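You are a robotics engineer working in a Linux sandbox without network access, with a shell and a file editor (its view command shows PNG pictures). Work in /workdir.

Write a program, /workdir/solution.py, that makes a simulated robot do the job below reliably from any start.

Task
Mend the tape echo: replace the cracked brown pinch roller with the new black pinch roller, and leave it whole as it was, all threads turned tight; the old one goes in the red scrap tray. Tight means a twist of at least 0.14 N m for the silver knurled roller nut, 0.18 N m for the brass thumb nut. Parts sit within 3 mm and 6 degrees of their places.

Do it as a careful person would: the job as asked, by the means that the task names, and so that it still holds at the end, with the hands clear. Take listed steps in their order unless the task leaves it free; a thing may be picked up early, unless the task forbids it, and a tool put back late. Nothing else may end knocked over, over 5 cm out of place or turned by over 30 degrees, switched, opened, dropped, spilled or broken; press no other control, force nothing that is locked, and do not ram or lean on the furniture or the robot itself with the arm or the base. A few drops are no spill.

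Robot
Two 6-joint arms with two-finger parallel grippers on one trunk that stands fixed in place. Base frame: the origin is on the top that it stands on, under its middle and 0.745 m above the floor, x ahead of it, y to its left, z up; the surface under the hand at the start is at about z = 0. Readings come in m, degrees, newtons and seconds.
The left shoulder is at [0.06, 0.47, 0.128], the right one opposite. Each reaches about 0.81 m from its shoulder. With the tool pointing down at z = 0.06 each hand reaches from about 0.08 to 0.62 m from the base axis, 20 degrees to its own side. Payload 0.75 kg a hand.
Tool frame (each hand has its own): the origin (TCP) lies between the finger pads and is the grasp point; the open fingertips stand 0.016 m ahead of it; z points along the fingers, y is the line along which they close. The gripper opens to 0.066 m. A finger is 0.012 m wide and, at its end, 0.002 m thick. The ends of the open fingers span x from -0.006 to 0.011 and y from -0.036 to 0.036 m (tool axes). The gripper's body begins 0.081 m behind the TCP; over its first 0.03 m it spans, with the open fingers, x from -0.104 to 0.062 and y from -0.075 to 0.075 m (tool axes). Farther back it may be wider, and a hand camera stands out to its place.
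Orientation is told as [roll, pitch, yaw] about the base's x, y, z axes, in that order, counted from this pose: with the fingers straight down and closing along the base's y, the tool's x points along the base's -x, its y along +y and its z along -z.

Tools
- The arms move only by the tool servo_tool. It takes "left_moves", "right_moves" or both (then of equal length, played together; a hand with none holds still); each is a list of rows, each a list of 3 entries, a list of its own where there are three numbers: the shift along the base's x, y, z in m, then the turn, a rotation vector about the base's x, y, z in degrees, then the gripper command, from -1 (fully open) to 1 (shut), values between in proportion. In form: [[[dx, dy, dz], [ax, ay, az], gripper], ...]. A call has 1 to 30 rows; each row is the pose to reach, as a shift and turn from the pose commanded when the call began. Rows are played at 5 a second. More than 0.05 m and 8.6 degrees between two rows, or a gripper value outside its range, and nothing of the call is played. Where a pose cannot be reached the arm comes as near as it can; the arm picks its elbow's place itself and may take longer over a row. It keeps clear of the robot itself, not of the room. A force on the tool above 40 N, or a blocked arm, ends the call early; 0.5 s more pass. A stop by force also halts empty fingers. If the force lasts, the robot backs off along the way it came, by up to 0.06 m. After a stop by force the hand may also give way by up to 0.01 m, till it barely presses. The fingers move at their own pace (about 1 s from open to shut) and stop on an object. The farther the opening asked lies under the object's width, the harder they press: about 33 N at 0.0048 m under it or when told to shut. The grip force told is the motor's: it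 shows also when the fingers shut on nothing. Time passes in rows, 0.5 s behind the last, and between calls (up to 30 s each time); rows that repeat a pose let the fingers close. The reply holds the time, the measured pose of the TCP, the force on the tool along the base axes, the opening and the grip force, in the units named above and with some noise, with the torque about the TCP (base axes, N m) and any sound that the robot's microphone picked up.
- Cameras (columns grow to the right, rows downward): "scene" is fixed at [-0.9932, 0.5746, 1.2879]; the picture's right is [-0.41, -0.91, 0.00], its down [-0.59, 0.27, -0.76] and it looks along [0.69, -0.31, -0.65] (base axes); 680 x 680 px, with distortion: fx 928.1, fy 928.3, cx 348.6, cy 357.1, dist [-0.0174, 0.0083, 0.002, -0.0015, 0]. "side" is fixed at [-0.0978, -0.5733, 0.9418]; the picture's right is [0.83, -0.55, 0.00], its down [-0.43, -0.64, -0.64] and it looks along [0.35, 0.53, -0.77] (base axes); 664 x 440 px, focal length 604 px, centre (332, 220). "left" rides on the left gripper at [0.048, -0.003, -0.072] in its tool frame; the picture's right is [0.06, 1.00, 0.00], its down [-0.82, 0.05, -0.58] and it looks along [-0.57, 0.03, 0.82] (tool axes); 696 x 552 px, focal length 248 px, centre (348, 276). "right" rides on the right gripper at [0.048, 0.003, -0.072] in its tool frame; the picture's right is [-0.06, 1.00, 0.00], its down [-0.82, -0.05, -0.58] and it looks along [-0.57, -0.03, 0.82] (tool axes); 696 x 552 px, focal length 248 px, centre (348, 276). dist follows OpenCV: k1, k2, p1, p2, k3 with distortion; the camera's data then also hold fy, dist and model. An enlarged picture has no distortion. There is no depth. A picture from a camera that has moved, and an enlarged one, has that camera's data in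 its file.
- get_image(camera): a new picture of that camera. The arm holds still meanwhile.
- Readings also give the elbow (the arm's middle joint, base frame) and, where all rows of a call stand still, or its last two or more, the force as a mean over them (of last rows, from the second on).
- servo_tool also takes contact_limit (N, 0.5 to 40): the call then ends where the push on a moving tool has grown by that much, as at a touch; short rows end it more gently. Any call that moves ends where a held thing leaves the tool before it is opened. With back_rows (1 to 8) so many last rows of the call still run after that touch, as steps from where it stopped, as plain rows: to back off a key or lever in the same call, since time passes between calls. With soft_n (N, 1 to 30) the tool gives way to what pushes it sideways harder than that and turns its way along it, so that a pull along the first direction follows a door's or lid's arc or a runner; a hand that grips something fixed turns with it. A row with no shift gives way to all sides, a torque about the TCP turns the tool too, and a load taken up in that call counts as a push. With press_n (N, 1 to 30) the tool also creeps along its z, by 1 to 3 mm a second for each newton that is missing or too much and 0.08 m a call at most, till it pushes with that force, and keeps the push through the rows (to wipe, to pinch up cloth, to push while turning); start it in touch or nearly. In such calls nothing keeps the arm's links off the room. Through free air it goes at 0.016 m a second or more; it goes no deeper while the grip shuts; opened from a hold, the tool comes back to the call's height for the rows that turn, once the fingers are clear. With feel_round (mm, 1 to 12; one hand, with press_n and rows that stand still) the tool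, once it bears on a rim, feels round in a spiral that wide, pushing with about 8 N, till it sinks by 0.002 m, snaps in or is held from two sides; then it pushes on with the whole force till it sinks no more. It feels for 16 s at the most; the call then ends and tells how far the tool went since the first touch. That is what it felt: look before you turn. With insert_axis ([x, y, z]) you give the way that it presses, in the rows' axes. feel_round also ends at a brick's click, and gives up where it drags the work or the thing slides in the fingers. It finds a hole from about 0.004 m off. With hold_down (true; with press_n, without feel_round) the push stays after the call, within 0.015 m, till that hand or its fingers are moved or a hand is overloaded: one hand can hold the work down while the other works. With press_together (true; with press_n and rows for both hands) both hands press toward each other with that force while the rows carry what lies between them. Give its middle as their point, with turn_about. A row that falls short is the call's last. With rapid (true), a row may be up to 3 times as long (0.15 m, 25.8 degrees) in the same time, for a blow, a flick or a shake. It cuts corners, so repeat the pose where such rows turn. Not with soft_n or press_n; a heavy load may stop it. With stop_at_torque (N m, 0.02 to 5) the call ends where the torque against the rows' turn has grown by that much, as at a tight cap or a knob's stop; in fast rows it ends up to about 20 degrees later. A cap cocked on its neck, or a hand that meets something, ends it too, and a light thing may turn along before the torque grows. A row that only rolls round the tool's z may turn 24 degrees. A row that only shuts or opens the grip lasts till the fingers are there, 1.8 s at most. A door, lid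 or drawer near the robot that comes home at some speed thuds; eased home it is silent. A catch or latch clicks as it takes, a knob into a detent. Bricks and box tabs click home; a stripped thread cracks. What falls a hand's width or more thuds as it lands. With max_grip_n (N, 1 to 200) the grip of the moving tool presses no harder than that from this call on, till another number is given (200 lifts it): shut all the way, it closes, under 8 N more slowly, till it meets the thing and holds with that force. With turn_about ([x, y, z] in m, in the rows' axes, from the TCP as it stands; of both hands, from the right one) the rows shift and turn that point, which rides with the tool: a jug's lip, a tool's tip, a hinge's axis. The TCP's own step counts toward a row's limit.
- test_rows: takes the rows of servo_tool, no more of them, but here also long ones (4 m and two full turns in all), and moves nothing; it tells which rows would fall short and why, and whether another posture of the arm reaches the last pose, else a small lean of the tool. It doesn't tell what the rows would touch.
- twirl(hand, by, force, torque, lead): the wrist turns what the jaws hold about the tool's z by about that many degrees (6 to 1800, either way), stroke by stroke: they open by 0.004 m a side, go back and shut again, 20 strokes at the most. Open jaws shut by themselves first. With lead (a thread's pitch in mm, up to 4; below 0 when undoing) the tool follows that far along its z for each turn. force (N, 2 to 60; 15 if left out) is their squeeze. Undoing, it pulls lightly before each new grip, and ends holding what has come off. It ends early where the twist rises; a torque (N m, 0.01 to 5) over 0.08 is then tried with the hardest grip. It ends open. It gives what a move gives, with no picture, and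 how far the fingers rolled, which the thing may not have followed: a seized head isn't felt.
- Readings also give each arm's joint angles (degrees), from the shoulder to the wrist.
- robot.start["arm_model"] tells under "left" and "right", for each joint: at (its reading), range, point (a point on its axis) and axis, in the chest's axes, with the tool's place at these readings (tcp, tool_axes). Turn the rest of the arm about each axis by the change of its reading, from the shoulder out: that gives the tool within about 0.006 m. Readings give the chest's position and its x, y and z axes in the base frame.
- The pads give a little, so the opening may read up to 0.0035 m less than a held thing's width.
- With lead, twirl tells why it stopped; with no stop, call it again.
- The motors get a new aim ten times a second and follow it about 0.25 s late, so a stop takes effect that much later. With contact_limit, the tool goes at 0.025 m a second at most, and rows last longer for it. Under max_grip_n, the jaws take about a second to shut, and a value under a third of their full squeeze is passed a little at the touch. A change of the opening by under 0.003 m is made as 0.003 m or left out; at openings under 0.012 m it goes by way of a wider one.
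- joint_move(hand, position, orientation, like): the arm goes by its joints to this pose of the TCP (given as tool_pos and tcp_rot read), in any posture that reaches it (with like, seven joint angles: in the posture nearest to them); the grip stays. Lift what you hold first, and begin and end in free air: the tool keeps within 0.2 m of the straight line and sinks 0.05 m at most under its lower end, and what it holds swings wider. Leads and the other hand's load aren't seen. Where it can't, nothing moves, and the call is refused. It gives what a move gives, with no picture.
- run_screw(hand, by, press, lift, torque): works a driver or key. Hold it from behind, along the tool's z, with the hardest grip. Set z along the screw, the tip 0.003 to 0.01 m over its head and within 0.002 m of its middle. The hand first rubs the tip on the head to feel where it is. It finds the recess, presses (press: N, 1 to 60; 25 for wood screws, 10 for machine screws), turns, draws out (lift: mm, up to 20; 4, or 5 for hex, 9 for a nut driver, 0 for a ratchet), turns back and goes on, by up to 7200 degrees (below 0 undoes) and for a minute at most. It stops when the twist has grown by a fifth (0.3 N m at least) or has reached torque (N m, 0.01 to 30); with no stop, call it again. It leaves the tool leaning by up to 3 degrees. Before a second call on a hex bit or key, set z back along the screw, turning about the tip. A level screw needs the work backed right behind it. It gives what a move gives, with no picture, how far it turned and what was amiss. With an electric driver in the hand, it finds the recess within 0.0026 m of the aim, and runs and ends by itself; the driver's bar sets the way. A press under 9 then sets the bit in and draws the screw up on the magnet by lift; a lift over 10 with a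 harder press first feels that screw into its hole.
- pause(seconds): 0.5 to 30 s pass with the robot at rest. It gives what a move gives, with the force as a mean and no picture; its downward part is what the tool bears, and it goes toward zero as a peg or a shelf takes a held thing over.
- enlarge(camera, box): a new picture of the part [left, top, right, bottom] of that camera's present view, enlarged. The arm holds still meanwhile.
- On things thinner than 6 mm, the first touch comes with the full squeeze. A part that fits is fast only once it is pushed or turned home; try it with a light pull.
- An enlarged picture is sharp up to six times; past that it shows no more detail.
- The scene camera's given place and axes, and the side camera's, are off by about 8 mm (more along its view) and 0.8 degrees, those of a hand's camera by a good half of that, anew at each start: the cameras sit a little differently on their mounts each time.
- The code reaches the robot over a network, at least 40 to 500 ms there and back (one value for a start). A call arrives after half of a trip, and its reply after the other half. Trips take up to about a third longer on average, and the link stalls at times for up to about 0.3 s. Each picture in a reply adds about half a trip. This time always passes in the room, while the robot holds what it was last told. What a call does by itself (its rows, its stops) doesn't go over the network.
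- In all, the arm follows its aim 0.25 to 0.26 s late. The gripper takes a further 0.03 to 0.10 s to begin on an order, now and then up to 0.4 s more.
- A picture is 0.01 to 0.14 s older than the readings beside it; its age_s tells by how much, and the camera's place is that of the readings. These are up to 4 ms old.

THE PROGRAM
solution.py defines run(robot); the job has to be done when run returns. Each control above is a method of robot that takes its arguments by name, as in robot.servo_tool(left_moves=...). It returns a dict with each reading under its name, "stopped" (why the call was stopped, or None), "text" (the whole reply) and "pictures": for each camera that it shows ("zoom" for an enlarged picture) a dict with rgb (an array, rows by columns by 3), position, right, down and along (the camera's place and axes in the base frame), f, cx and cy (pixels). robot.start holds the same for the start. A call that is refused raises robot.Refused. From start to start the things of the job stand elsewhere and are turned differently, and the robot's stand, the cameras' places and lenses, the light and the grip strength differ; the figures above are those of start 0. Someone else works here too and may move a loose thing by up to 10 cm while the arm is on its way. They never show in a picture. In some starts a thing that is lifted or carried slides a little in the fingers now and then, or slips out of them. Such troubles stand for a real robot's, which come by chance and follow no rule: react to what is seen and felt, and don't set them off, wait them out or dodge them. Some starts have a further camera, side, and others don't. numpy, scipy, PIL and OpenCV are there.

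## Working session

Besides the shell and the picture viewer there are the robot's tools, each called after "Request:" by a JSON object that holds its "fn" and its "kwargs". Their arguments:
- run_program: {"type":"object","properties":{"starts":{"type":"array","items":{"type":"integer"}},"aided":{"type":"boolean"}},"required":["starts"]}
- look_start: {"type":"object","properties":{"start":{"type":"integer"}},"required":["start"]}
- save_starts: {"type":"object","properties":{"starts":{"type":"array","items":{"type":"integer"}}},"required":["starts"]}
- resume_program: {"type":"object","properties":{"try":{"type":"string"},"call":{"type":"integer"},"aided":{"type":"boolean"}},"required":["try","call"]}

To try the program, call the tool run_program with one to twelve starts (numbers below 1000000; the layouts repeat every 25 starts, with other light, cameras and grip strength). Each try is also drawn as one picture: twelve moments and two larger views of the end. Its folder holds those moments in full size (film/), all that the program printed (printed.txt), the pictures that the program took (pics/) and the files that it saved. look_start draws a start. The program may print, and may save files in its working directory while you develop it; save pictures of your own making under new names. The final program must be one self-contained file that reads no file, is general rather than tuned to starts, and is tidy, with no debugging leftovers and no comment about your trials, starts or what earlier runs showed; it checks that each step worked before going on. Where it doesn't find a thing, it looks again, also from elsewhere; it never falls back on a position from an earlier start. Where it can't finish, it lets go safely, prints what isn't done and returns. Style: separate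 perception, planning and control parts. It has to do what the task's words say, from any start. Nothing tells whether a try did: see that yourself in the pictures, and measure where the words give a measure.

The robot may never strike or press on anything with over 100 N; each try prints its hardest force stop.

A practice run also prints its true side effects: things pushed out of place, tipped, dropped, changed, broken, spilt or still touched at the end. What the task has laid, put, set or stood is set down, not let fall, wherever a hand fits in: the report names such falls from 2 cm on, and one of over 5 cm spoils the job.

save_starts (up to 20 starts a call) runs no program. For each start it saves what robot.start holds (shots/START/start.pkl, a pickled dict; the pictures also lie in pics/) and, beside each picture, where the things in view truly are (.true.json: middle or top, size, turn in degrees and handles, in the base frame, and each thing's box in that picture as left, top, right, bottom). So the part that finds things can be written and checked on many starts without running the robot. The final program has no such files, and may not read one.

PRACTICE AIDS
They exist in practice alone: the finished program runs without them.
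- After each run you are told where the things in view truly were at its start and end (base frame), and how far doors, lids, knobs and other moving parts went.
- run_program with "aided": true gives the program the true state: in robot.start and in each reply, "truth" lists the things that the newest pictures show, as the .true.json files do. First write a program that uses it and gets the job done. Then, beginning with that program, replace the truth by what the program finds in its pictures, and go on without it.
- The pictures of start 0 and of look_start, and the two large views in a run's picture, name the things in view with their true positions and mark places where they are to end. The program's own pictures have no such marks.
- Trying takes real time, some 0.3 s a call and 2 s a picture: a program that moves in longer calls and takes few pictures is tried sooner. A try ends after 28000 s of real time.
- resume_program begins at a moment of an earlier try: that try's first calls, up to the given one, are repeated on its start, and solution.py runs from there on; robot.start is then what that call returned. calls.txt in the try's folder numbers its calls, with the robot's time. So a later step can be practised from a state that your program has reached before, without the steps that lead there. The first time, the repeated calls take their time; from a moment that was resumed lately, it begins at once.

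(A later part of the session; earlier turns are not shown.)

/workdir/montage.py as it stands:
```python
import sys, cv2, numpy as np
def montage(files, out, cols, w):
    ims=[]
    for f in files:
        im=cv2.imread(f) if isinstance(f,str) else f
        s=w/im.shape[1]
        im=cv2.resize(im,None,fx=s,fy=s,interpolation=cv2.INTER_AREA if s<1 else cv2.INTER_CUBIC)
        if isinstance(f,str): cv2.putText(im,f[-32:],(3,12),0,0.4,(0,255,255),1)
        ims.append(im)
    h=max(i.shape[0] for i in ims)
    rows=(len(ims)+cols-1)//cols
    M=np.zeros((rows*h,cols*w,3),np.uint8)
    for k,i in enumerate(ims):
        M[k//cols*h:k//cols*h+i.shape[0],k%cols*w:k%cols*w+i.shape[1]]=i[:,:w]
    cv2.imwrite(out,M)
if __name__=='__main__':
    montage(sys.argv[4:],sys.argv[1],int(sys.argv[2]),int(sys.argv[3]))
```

Request:
{"fn": "run_program", "kwargs": {"starts": [6,0,10], "aided": true}}

```text
start 6: the program ran to its end; ended at 86 s after 86 calls; force stops 0; side effects: none; picture: runs/003_start6/film.png
truly, at the start (base frame, m): tape echo deck middle [0.205, -0.172, 0.069], turned -67.0 degrees; new black pinch roller middle [0.21, -0.451, 0.015], turned 107.0 degrees; green deck lid middle [0.227, -0.163, 0.109], turned -67.0 degrees; brass thumb nut middle [0.197, -0.093, 0.13], turned -67.0 degrees; brass thumb nut middle [0.257, -0.233, 0.131], turned -67.0 degrees; echo scrap top [0.245, 0.169, 0.004], turned -101.0 degrees; yellow tour t-shirt middle [0.356, 0.486, 0.031], its own corners (two of the hem, then the upper outer ends) [[0.368, 0.454, 0.009], [0.375, 0.48, 0.001], [0.443, 0.544, 0.001], [0.257, 0.459, 0.002]], the middle of its top edge [0.34, 0.53, 0.002], 21% lying open; tape echo leaflet middle [0.539, -0.385,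 0.133], turned -93.0 degrees; spare part board middle [0.244, -0.403, 0.009], turned -92.0 degrees; red scrap tray middle [0.245, 0.169, 0.015], turned -101.0 degrees
truly, at the end (base frame, m): tape echo deck middle [0.205, -0.172, 0.069], turned -67.0 degrees; new black pinch roller middle [0.21, -0.451, 0.015], turned 107.0 degrees; green deck lid middle [0.227, -0.163, 0.109], turned -67.0 degrees; brass thumb nut middle [0.197, -0.093, 0.13], turned -67.0 degrees; brass thumb nut middle [0.257, -0.233, 0.131], turned -67.0 degrees; echo scrap top [0.245, 0.169, 0.004], turned -101.0 degrees; yellow tour t-shirt middle [0.356, 0.486, 0.031], its own corners (two of the hem, then the upper outer ends) [[0.368, 0.454, 0.009], [0.375, 0.48, 0.001], [0.443, 0.544, 0.001], [0.257, 0.459, 0.002]], the middle of its top edge [0.34, 0.53, 0.002], 21% lying open; spare part board middle [0.244, -0.403, 0.009], turned -92.0 degrees; tape echo leaflet middle [0.539, -0.385, 0.133], turned -93.0 degrees; red scrap tray middle [0.245, 0.169, 0.015], turned -101.0 degrees
1.8]
50  49.6 [0.2281, -0.1619, 0.2196] [0.1, -0.1, -22.2] F [3.8, 4.1, 1.8] M [-0.16, 0.02, 0.01] 0.0661 0.1 
goto 0 0 0.22 (0, 0, 45)
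   err mm [-1.9 -2.5  4.1] deg [0.  2.2 0.1] [-1.7, -2.4, -2.7]
   err mm [1.2 0.3 3.8] deg [0.4 0.6 0.1] [1.3, 1.7, 1.8]
   err mm [ 0.6  0.2 -0.4] deg [-0.1 -0.3 -0. ] [2.2, 1.1, 2.0]
   err mm [-0.6  0.5 -0.8] deg [-0.2 -0.3  0. ] [0.8, 1.8, 2.8]
55  56.2 [0.2264, -0.1625, 0.2192] [-0.4, 0.1, 68.0] F [0.8, 1.8, 2.8] M [-0.05, 0.09, 0.01] 0.0661 0.1 
goto 0 0 0.22 (0, 0, 90)
   err mm [-1.5 -0.5 -1.8] deg [-0.   0.9 -0.2] [-0.2, 0.1, -0.6]
   err mm [-0.5 -1.1 -1.6] deg [-0.2  0.6  0.3] [-1.4, -1.4, -1.4]
   err mm [ 0.7 -0.8 -0.7] deg [-0.3 -0.   0.3] [-0.8, -1.8, -2.5]
   err mm [ 0.7 -0.4 -0.2] deg [-0.2 -0.1 -0.3] [-0.2, -1.5, -1.2]
60  61.6 [0.2277, -0.1634, 0.2198] [0.0, 0.2, 112.7] F [-0.2, -1.5, -1.2] M [-0.1, 0.08, 0.02] 0.0661 0.1 
goto 0 0 0.22 (0, 0, 0)
   err mm [-0.2  0.3  4.7] deg [-1.4 -1.3  0.1] [-1.3, -2.6, -1.8]
   err mm [-0.5  2.3  2.3] deg [-0.2 -0.3  0.1] [0.4, 1.6, 2.5]
   err mm [ 0.3  1.2 -3. ] deg [-0.2  0.1 -0.2] [1.0, 2.6, 2.2]
   err mm [ 0.6  0.9 -3.3] deg [-0.2  0.1 -0.3] [1.1, 1.5, 0.5]
65  68.2 [0.2276, -0.1621, 0.2167] [-0.1, 0.2, 22.7] F [1.1, 1.5, 0.5] M [0.12, -0.13, -0.04] 0.0661 0.1 
goto -0.03 0 0.25 (0, 20, 0)
   err mm [-0.6 -3.1  4.7] deg [ 0.8 -0.5  0.1] [-2.8, -4.6, -3.2]
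   err mm [-0.2 -1.3  1.1] deg [-0.   0.3  0.1] [-2.5, -3.1, -2.6]
   err mm [ 0.5  0.  -0.1] deg [-0.3  0.3 -0.4] [-2.5, -4.2, -1.8]
   err mm [-0.1  1.  -0.5] deg [-0.3  0.1 -0. ] [-0.4, -1.0, -0.3]
70  72.8 [0.1993, -0.1737, 0.2495] [-0.2, 20.2, 22.9] F [-0.4, -1.0, -0.3] M [-0.12, 0.07, 0.01] 0.0661 0.1 
goto 0 0 0.25 (0, 0, 0)
   err mm [ 1.8  3.1 -7.6] deg [-1.   0.9  0.4] [2.7, 4.8, 2.8]
   err mm [ 1.   1.7 -0.7] deg [-0.  -0.2 -0.1] [3.1, 4.6, 2.2]
   err mm [0.1 0.7 0.3] deg [ 0.2 -0.4 -0.1] [3.9, 4.5, 2.1]
   err mm [-0.4 -0.3  0.3] deg [ 0.  -0.3  0.1] [2.9, 4.2, 2.3]
75  77.4 [0.2266, -0.1633, 0.2503] [-0.1, -0.3, 23.1] F [2.9, 4.2, 2.3] M [-0.01, 0.0, -0.02] 0.0661 0.0 
77 grip 78.9 [0.2256, -0.164, 0.2504] [-0.1, -0.1, 23.1] F [0.8, 1.6, -0.9] M [0.1, -0.08, -0.04] 0.05 0.0 
79 grip 80.5 [0.2256, -0.1641, 0.2506] [-0.1, -0.1, 23.1] F [1.0, 2.3, 0.7] M [0.0, 0.01, 0.0] 0.0329 0.0 
81 grip 82.0 [0.2256, -0.1642, 0.2507] [-0.1, -0.1, 23.1] F [1.2, 3.1, 0.4] M [-0.01, -0.01, 0.03] 0.0161 0.0 
83 grip 83.5 [0.2256, -0.1644, 0.2508] [0.0, -0.1, 23.1] F [1.3, 2.6, 0.5] M [0.0, -0.02, 0.02] 0.0 25.9

start 0: the program ran to its end; ended at 74 s after 90 calls; force stops 0; side effects: none; picture: runs/003_start0/film.png
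truly, at the start (base frame, m): tape echo deck middle [0.181, -0.021, 0.069], turned -105.0 degrees; new black pinch roller middle [0.212, -0.237, 0.017], turned 105.0 degrees; green deck lid middle [0.205, -0.027, 0.109], turned -105.0 degrees; brass thumb nut middle [0.224, 0.047, 0.13], turned -105.0 degrees; brass thumb nut middle [0.185, -0.1, 0.131], turned -105.0 degrees; echo scrap top [0.178, 0.313, 0.004], turned -78.0 degrees; tape echo leaflet middle [0.473, -0.26, 0.133], turned -72.0 degrees; red scrap tray middle [0.178, 0.313, 0.015], turned -78.0 degrees; spare part board middle [0.172, -0.24, 0.009], turned -81.0 degrees
truly, at the end (base frame, m): tape echo deck middle [0.181, -0.021, 0.069], turned -105.0 degrees; new black pinch roller middle [0.212, -0.237, 0.017], turned 105.0 degrees; green deck lid middle [0.205, -0.027, 0.109], turned -105.0 degrees; brass thumb nut middle [0.224, 0.047, 0.13], turned -105.0 degrees; brass thumb nut middle [0.185, -0.1, 0.131], turned -105.0 degrees; echo scrap top [0.178, 0.313, 0.004], turned -78.0 degrees; spare part board middle [0.172, -0.24, 0.009], turned -81.0 degrees; red scrap tray middle [0.178, 0.313, 0.015], turned -78.0 degrees; tape echo leaflet middle [0.473, -0.26, 0.133], turned -72.0 degrees
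.4]
54  43.7 [0.2057, -0.0269, 0.221] [0.0, -0.2, -60.3] F [0.3, -1.9, 0.4] M [-0.15, 0.04, 0.03] 0.066 0.1 
goto 0 0 0.22 (0, 0, 45)
   err mm [-2.   0.8 -0.9] deg [-0.6  1.5  0.2] [-2.0, -5.3, -1.9]
   err mm [ 2.4  1.8 -2.3] deg [-0.4  0.2  0.2] [2.0, 4.6, 2.6]
   err mm [ 0.4  2.2 -5.2] deg [-0.6  0.3  0.2] [2.1, 6.8, 3.0]
   err mm [-0.3  0.4 -6.2] deg [-0.8  0.1 -0.3] [2.8, 8.2, 2.0]
59  49.5 [0.2047, -0.0266, 0.2138] [-0.6, 0.5, 29.7] F [2.8, 8.2, 2.0] M [-0.05, 0.08, 0.0] 0.066 0.0 
goto 0 0 0.22 (0, 0, 90)
   err mm [-2.3 -1.1 -3.5] deg [-0.2  1.9 -0.2] [-0.7, 0.1, -2.5]
   err mm [ 1.9 -1.5  1.3] deg [-0.2  0.6 -0. ] [0.2, -1.9, -4.5]
   err mm [1.  1.8 1.9] deg [ 0.5 -0.5  0.5] [2.5, 8.9, 2.6]
   err mm [0.1 1.1 1.6] deg [ 0.2 -0.3 -0. ] [0.4, 4.2, 0.1]
64  54.1 [0.2051, -0.0259, 0.2216] [-0.2, -0.3, 75.0] F [0.4, 4.2, 0.1] M [0.11, -0.06, 0.02] 0.066 0.0 
goto 0 0 0.22 (0, 0, 0)
   err mm [-1.8 -4.1  9.6] deg [-1.5 -1.6  0.1] [-1.3, -6.2, -3.8]
   err mm [-2.3  1.2  5.4] deg [ 0.2 -0.4 -0.3] [-0.4, 1.1, 2.9]
   err mm [ 0.3  0.6 -1.6] deg [ 0.2  0.  -0. ] [0.5, 3.1, 2.4]
   err mm [ 0.3  0.2 -2. ] deg [0.1 0.2 0.1] [-0.1, -1.6, -1.5]
69  60.0 [0.2053, -0.0268, 0.218] [0.0, 0.2, -14.9] F [-0.1, -1.6, -1.5] M [0.12, -0.04, 0.01] 0.066 0.0 
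goto -0.03 0 0.25 (0, 20, 0)
   err mm [-0.1 -2.8  0.7] deg [-0.5 -0.6 -0.2] [-4.2, -7.5, -4.3]
   err mm [-0.6 -0.5 -0.3] deg [-0.3  0.3 -0.2] [-4.1, -7.7, -4.0]
   err mm [ 0.4  0.7 -0.2] deg [ 0.1  0.3 -0.1] [-1.0, -2.5, -0.4]
   err mm [ 1.6  1.2 -0.6] deg [ 0.3  0.  -0.1] [-2.5, -4.8, -2.7]
74  64.0 [0.1776, -0.018, 0.2494] [0.3, 20.1, -15.0] F [-2.5, -4.8, -2.7] M [0.13, -0.04, -0.09] 0.066 0.0 
goto 0 0 0.25 (0, 0, 0)
   err mm [ 0.6  0.8 -1.8] deg [-0.5  0.4  0.3] [-1.4, -4.9, -2.5]
   err mm [ 1.   1.8 -1.7] deg [-0.3 -0.   0.3] [1.1, 4.2, 1.8]
   err mm [ 0.7  2.1 -6.1] deg [-0.6 -0.   0.2] [2.7, 9.5, 3.7]
   err mm [-0.2  1.1 -4.1] deg [-0.4  0.  -0.2] [2.3, 7.9, 2.8]
79  67.7 [0.2048, -0.0259, 0.2459] [-0.4, -0.1, -15.2] F [2.3, 7.9, 2.8] M [-0.04, -0.03, -0.01] 0.066 0.2 
81 grip 68.9 [0.204, -0.0268, 0.2482] [0.0, 0.1, -15.2] F [2.4, 9.0, 4.6] M [-0.15, 0.02, 0.02] 0.0499 0.0 
83 grip 70.1 [0.2045, -0.0271, 0.2483] [0.0, -0.1, -15.2] F [2.2, 6.3, 2.4] M [-0.06, 0.04, 0.01] 0.033 0.1 
85 grip 71.2 [0.2041, -0.0271, 0.2484] [0.0, 0.0, -15.2] F [2.8, 7.6, 3.2] M [-0.09, -0.02, 0.0] 0.0169 0.1 
87 grip 72.4 [0.2036, -0.0271, 0.2485] [0.0, 0.1, -15.1] F [2.6, 8.1, 1.9] M [-0.13, 0.03, -0.03] 0.0 25.6

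start 10: the program ran to its end; ended at 80 s after 89 calls; force stops 0; side effects: none; picture: runs/003_start10/film.png
truly, at the start (base frame, m): tape echo deck middle [0.324, -0.22, 0.069], turned -110.0 degrees; new black pinch roller middle [0.243, -0.5, 0.015], turned 119.0 degrees; green deck lid middle [0.347, -0.229, 0.109], turned -110.0 degrees; brass thumb nut middle [0.373, -0.157, 0.13], turned -110.0 degrees; brass thumb nut middle [0.321, -0.3, 0.131], turned -110.0 degrees; echo scrap top [0.23, 0.077, 0.004], turned -105.0 degrees; yellow tour t-shirt middle [0.356, 0.436, 0.031], its own corners (two of the hem, then the upper outer ends) [[0.368, 0.404, 0.009], [0.375, 0.43, 0.001], [0.443, 0.494, 0.001], [0.257, 0.409, 0.002]], the middle of its top edge [0.34, 0.48, 0.002], 21% lying open; spare part board middle [0.245, -0.449, 0.009], turned -75.0 degrees; tape echo leaflet middle [0.571, -0.393, 0.133], turned -89.0 degrees
truly, at the end (base frame, m): tape echo deck middle [0.324, -0.22, 0.069], turned -110.0 degrees; new black pinch roller middle [0.243, -0.5, 0.015], turned 119.0 degrees; green deck lid middle [0.347, -0.229, 0.109], turned -110.0 degrees; brass thumb nut middle [0.373, -0.157, 0.13], turned -110.0 degrees; brass thumb nut middle [0.321, -0.3, 0.131], turned -110.0 degrees; echo scrap top [0.23, 0.077, 0.004], turned -105.0 degrees; yellow tour t-shirt middle [0.356, 0.436, 0.031], its own corners (two of the hem, then the upper outer ends) [[0.368, 0.404, 0.009], [0.375, 0.43, 0.001], [0.443, 0.494, 0.001], [0.257, 0.409, 0.002]], the middle of its top edge [0.34, 0.48, 0.002], 21% lying open; tape echo leaflet middle [0.571, -0.393, 0.133], turned -89.0 degrees; spare part board middle [0.245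, -0.449, 0.009], turned -75.0 degrees; red scrap tray middle [0.23, 0.077, 0.015], turned -105.0 degrees

53  46.5 [0.3477, -0.2277, 0.221] [0.3, 0.3, -64.7] F [2.1, 1.1, -1.2] M [-0.05, 0.03, 0.01] 0.0659 0.1 
goto 0 0 0.22 (0, 0, 45)
   err mm [-1.1 -3.   9.2] deg [ 1.2  2.1 -0.7] [-4.0, -2.4, -2.7]
   err mm [1.5 0.  3.5] deg [ 0.2 -0.   0.6] [0.7, 0.7, 3.1]
   err mm [ 0.4  0.7 -0.9] deg [ 0.  -0.1  0.1] [1.6, 0.1, 1.6]
   err mm [ 0.2  0.8 -1.2] deg [-0.1 -0.  -0.4] [0.3, -1.0, 0.7]
58  52.6 [0.3472, -0.2282, 0.2188] [-0.1, 0.0, 24.6] F [0.3, -1.0, 0.7] M [0.06, -0.03, -0.02] 0.0659 0.2 
goto 0 0 0.22 (0, 0, 90)
   err mm [-1.2  0.  -1.5] deg [0.  0.6 0.1] [-2.1, -1.1, -1.0]
   err mm [-0.5 -0.3 -1.1] deg [-0.1  0.4  0.2] [0.5, -0.3, -0.6]
   err mm [ 0.5 -0.9 -0.9] deg [-0.2  0.2  0.2] [-1.6, -1.0, -1.6]
   err mm [ 0.8 -1.  -0.7] deg [-0.3  0.  -0.3] [0.7, -1.4, 0.1]
63  57.6 [0.3478, -0.23, 0.2193] [-0.1, 0.3, 69.7] F [0.7, -1.4, 0.1] M [-0.08, 0.12, 0.02] 0.0659 0.0 
goto 0 0 0.22 (0, 0, 0)
   err mm [-2.2  1.2  3.7] deg [-1.8 -0.7  0.3] [-3.3, -3.5, -3.5]
   err mm [0.2 2.  2.4] deg [-0.1 -0.2 -0.3] [0.6, 0.6, 3.1]
   err mm [ 0.7  0.1 -1.7] deg [0.1 0.2 0.1] [1.2, 1.5, 2.7]
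   err mm [ 0.9 -0.3 -2. ] deg [0.1 0.3 0.1] [2.5, 2.0, 1.8]
68  63.7 [0.3479, -0.2293, 0.218] [0.0, 0.3, -19.9] F [2.5, 2.0, 1.8] M [-0.05, 0.02, 0.01] 0.0659 0.0 
goto -0.03 0 0.25 (0, 20, 0)
   err mm [-1.5 -2.   0.8] deg [-0.3 -0.4 -0.2] [-4.8, -2.5, -3.3]
   err mm [-0.5  0.1  1. ] deg [-0.1  0.  -0.2] [-4.5, -3.1, -3.4]
   err mm [-0.5  0.8  0.3] deg [-0.1  0.3 -0.1] [-4.2, -3.1, -2.1]
   err mm [ 0.5 -0.1  0.4] deg [0.2 0.1 0.3] [-1.6, -0.4, 0.6]
73  68.0 [0.3193, -0.2188, 0.2504] [0.2, 20.2, -19.6] F [-1.6, -0.4, 0.6] M [-0.11, 0.07, -0.01] 0.0659 0.1 
goto 0 0 0.25 (0, 0, 0)
   err mm [ 4.9  1.7 -9.4] deg [-0.4  1.4  0.3] [5.1, 4.2, 2.9]
   err mm [ 0.8 -0.9 -0.2] deg [-0.1 -0.3 -0.2] [4.3, 3.8, 3.1]
   err mm [-0.5  0.4 -0.1] deg [-0.1 -0.4 -0.1] [3.3, 1.8, -0.1]
   err mm [-2.   0.   0.2] deg [-0.2 -0.2 -0.1] [-0.5, -0.9, -2.1]
78  72.1 [0.345, -0.229, 0.2502] [-0.1, -0.2, -20.1] F [-0.5, -0.9, -2.1] M [0.01, -0.05, 0.0] 0.0659 0.0 
80 grip 73.4 [0.345, -0.2289, 0.2506] [-0.1, -0.2, -20.1] F [1.0, 1.0, -1.4] M [-0.05, 0.03, 0.01] 0.0499 0.1 
82 grip 74.9 [0.3448, -0.2288, 0.2515] [-0.1, 0.0, -20.1] F [-1.4, -1.1, -3.1] M [0.05, -0.1, -0.03] 0.0331 0.0 
84 grip 76.4 [0.3453, -0.2291, 0.2518] [0.0, 0.0, -20.2] F [2.3, 1.9, -0.2] M [-0.08, 0.09, -0.01] 0.0172 0.0 
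86 grip 77.8 [0.3447, -0.2291, 0.2521] [0.1, 0.1, -19.8] F [-1.6, 0.3, -2.2] M [0.04, -0.1, 0.04] 0.0 24.5
```

```bash
cd /workdir; ls runs/003_start6/pics | grep png | tr '\n' ' '; cd runs/003_start6/pics; f=($(ls *_right.png)); python3 ../../../montage.py ../../../tmp/m1.png 3 640 ${f[1]} ${f[3]} ${f[5]} ${f[8]} ${f[20]} $(ls *zoom.png)
```

```text
000_left.png 000_right.png 000_scene.png 000_side.png 006_right.png 011_right.png 017_right.png 021_right.png 024_right.png 030_right.png 036_right.png 042_right.png 047_right.png 053_right.png 059_right.png 065_right.png 071_right.png 077_right.png 083_right.png 089_right.png 091_right.png 093_right.png 096_right.png 098_right.png 099_zoom.png 
```

View /workdir/tmp/m1.png

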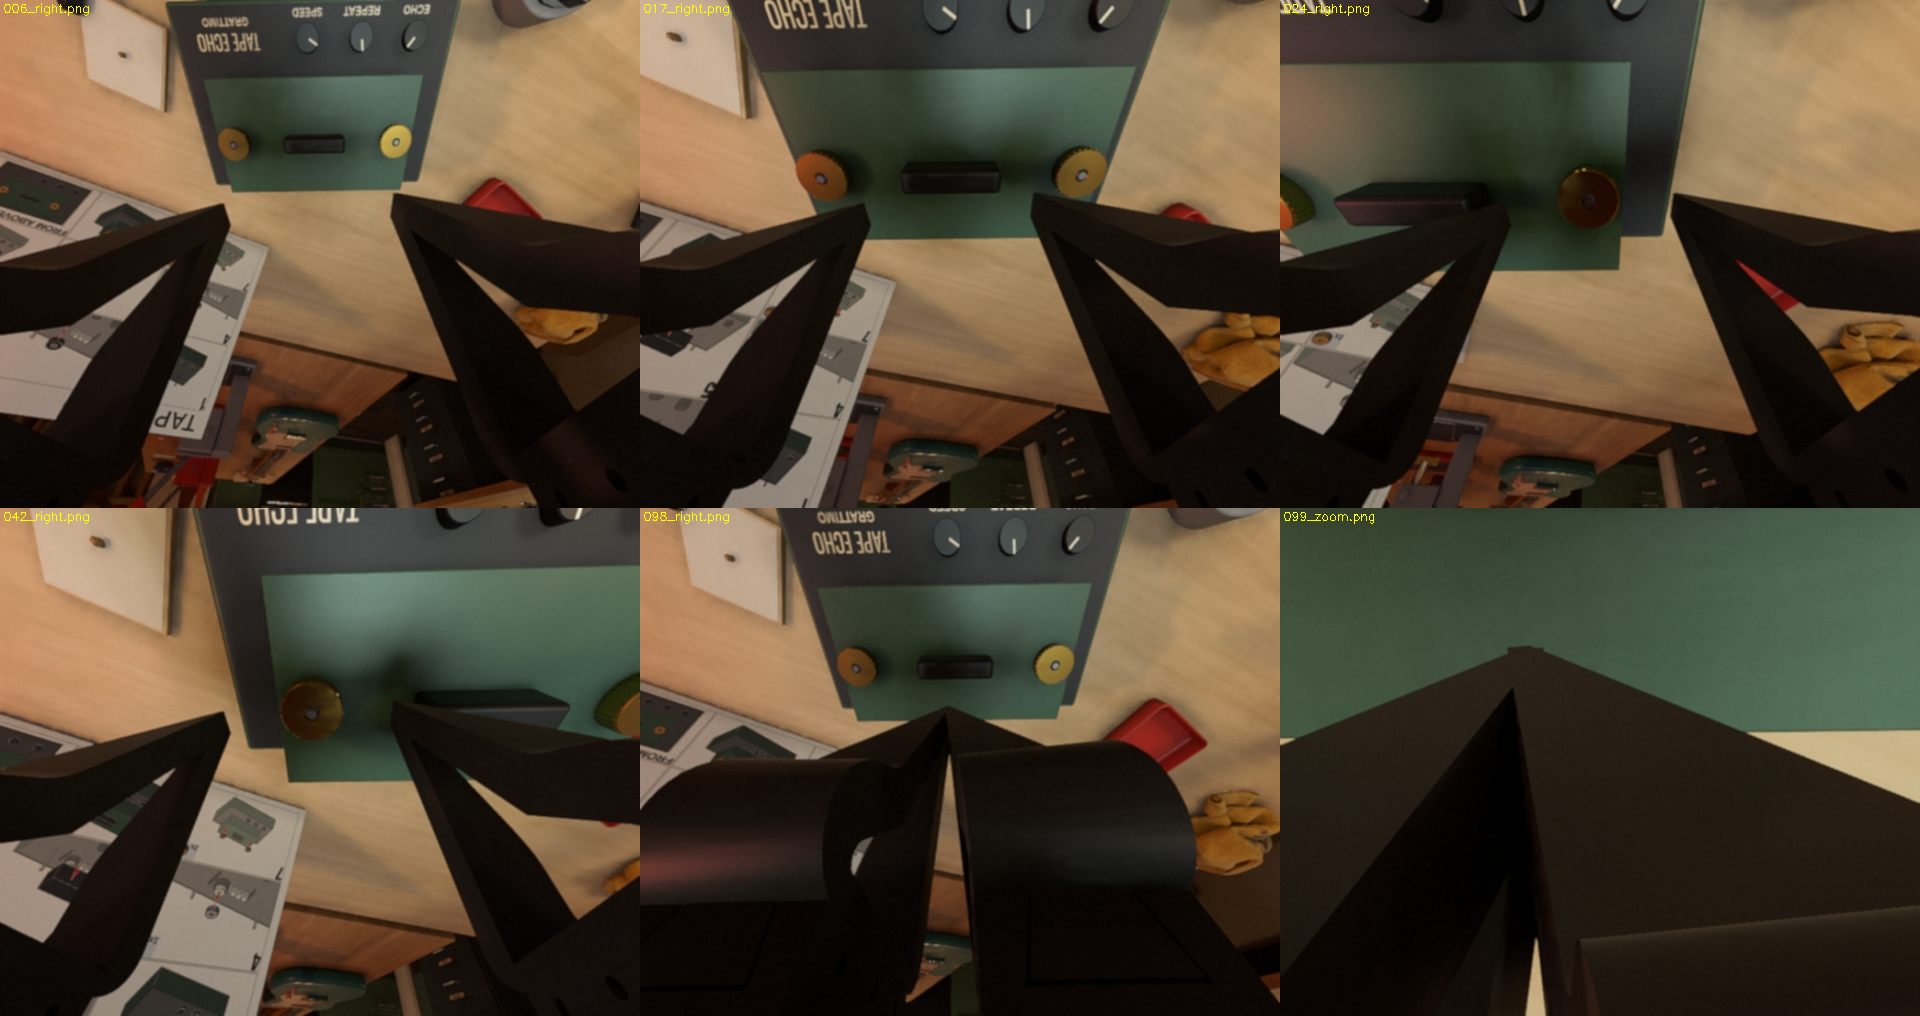

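```bash
cd /workdir; cat > ana.py <<'EOF'
import pickle, glob, json, os, re, numpy as np, cv2
from scipy.spatial.transform import Rotation as Rot
np.set_printoptions(precision=4,suppress=True,linewidth=170)
R0=np.diag([-1.,1,-1])
def rot_of(rpy): return Rot.from_euler('xyz',rpy,degrees=True).as_matrix()@R0
def load_log(run):
    out=[];f=open(run+'/log.pkl','rb')
    while True:
        try: out.append(pickle.load(f))
        except EOFError: break
    files=sorted(glob.glob(run+'/pics/*.png'))
    files=[x for x in files if not os.path.basename(x).startswith('000')]
    k=0
    for n,name,kw,r in out:
        for c,p in r['pictures'].items():
            if name=='start': p['file']=f'{run}/pics/000_{c}.png'
            else:
                p['file']=files[k] if k<len(files) else None;k+=1
    return out
def rgb(p): return cv2.imread(p['file'])[:,:,::-1].copy()
def T_of(R,p):
    T=np.eye(4);T[:3,:3]=R;T[:3,3]=p;return T
def cam_T(p):
    R=np.array([p['right'],p['down'],p['along']]).T
    u,_,v=np.linalg.svd(R);return T_of(u@v,p['position'])
def tool_T(r,s='right'): return T_of(rot_of(r[s+'_tcp_rot']),r[s+'_tool_pos'])
def Rz(a): return Rot.from_euler('z',a,degrees=True).as_matrix()
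def thing(r,name): return [t for t in r['truth'] if t['name']==name]
def app(T,P): return np.asarray(P)@T[:3,:3].T+T[:3,3]
def proj(p,T,P):
    Q=(np.asarray(P)-T[:3,3])@T[:3,:3]
    return Q[...,:2]/Q[...,2:]*p['f']+[p['cx'],p['cy']]
def rv(R): return Rot.from_matrix(R[:3,:3]).as_rotvec(degrees=True)
EOF
cat > t1.py <<'EOF'
from ana import *
for run in ['runs/003_start6','runs/003_start0','runs/003_start10']:
    L=load_log(run)
    lid=thing(L[0][3],'green deck lid')[0]
    D=T_of(Rz(lid['yaw']+90),lid['centre'][:2]+[0])
    last=None;ims=[]
    for n,name,kw,r in L:
        if 'right_tool_pos' in r: last=r
        if name=='get_image':
            p=r['pictures']['right'];C=cam_T(p)
            X=np.linalg.inv(tool_T(last))@C
            if len(ims)<3: print(n,p['age_s'],X[:3,3],rv(X))
            im=rgb(p)
            for hx,hy,cx,z in [(.05,.093,0,.125),(.085,.135,-.024,.07)]:
                P=app(D,[[cx-hx,-hy,z],[cx+hx,-hy,z],[cx+hx,hy,z],[cx-hx,hy,z]])
                cv2.polylines(im,[np.int32(proj(p,C,P))],True,(255,0,255),1)
            ims.append(im[:,:,::-1])
    from montage import montage
    montage([ims[i] for i in (0,2,4,7,10,12)],'tmp/m_%s.png'%run[-2:],3,500)
EOF
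python3 t1.py; ls tmp
```

```text
5 0.021 [ 0.0474  0.0035 -0.0713] [-26.8773 -28.4439  90.1859]
10 0.024 [ 0.0472  0.0039 -0.0715] [-26.8477 -28.6334  90.4093]
15 0.027 [ 0.0473  0.0034 -0.0712] [-26.8691 -28.5445  90.1042]
5 0.032 [ 0.0481  0.0028 -0.0714] [-26.8009 -28.5225  90.2301]
10 0.046 [ 0.048   0.0028 -0.0713] [-26.794  -28.4858  90.2117]
15 0.02 [ 0.0482  0.0026 -0.0715] [-26.7279 -28.4171  90.1993]
5 0.031 [ 0.048   0.0028 -0.071 ] [-26.8818 -28.5222  90.0437]
9 0.026 [ 0.0482  0.0026 -0.0715] [-26.8679 -28.5627  90.098 ]
14 0.045 [ 0.0483  0.003  -0.0714] [-26.9728 -28.4741  90.0531]
m1.png
m2.png
m_10.png
m_t0.png
m_t6.png
```

View /workdir/tmp/m_10.png

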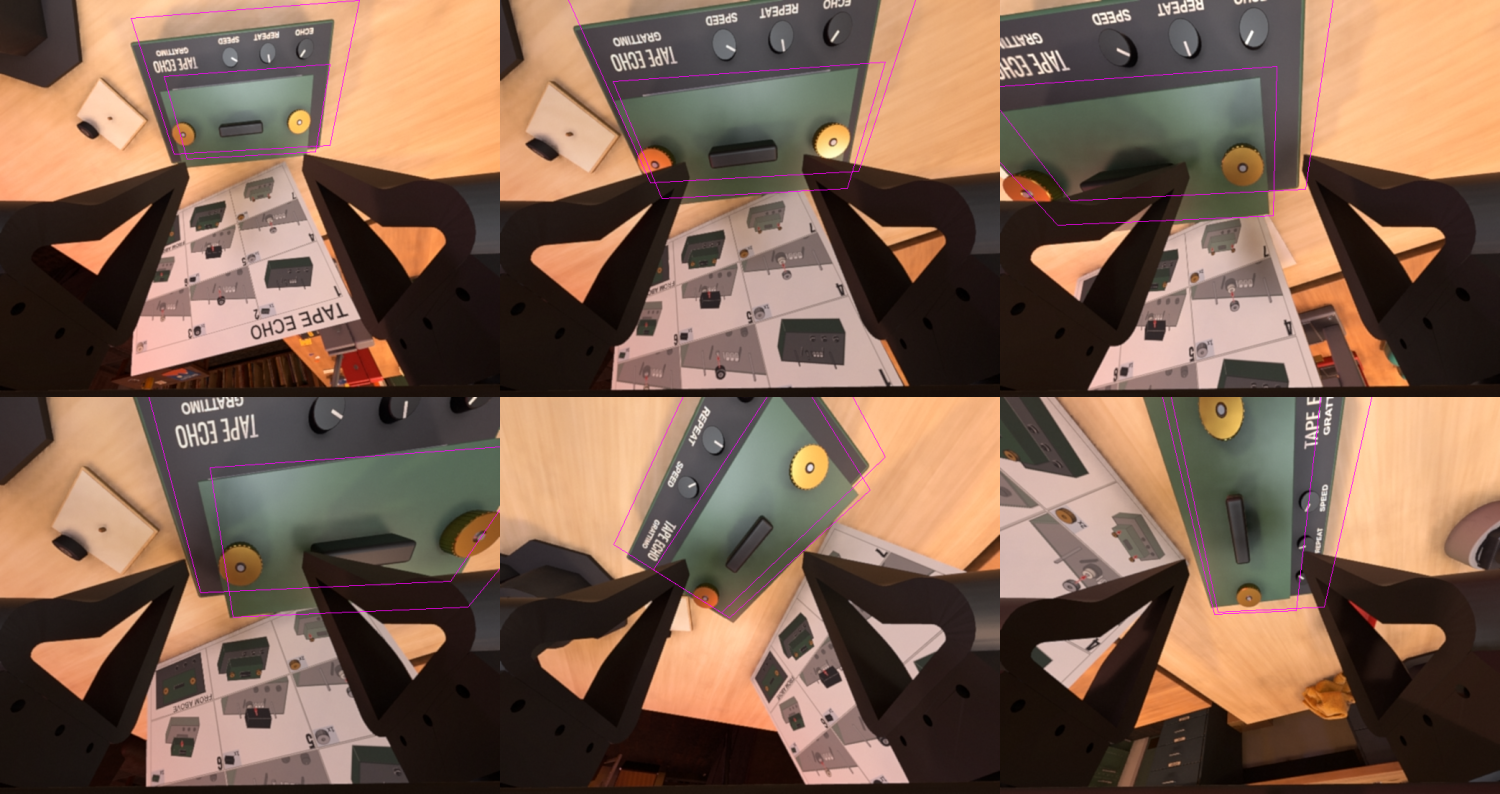

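```bash
cd /workdir; cat > t2.py <<'EOF'
from ana import *
from montage import montage
# finger close-ups in several starts
ims=[]
for run,idx in [('runs/003_start10',[0,18,19]),('runs/003_start0',[0,18,19])]:
    L=load_log(run); P=[r['pictures']['right'] for n,name,kw,r in L if name=='get_image']
    for i in idx:
        im=rgb(P[i])[170:400,170:520,::-1]
        im=np.uint8(255*(im/255.)**0.55)
        ims.append(im)
montage(ims,'tmp/m1.png',3,620)
EOF
python3 t2.py
```

```text
(no output)
```

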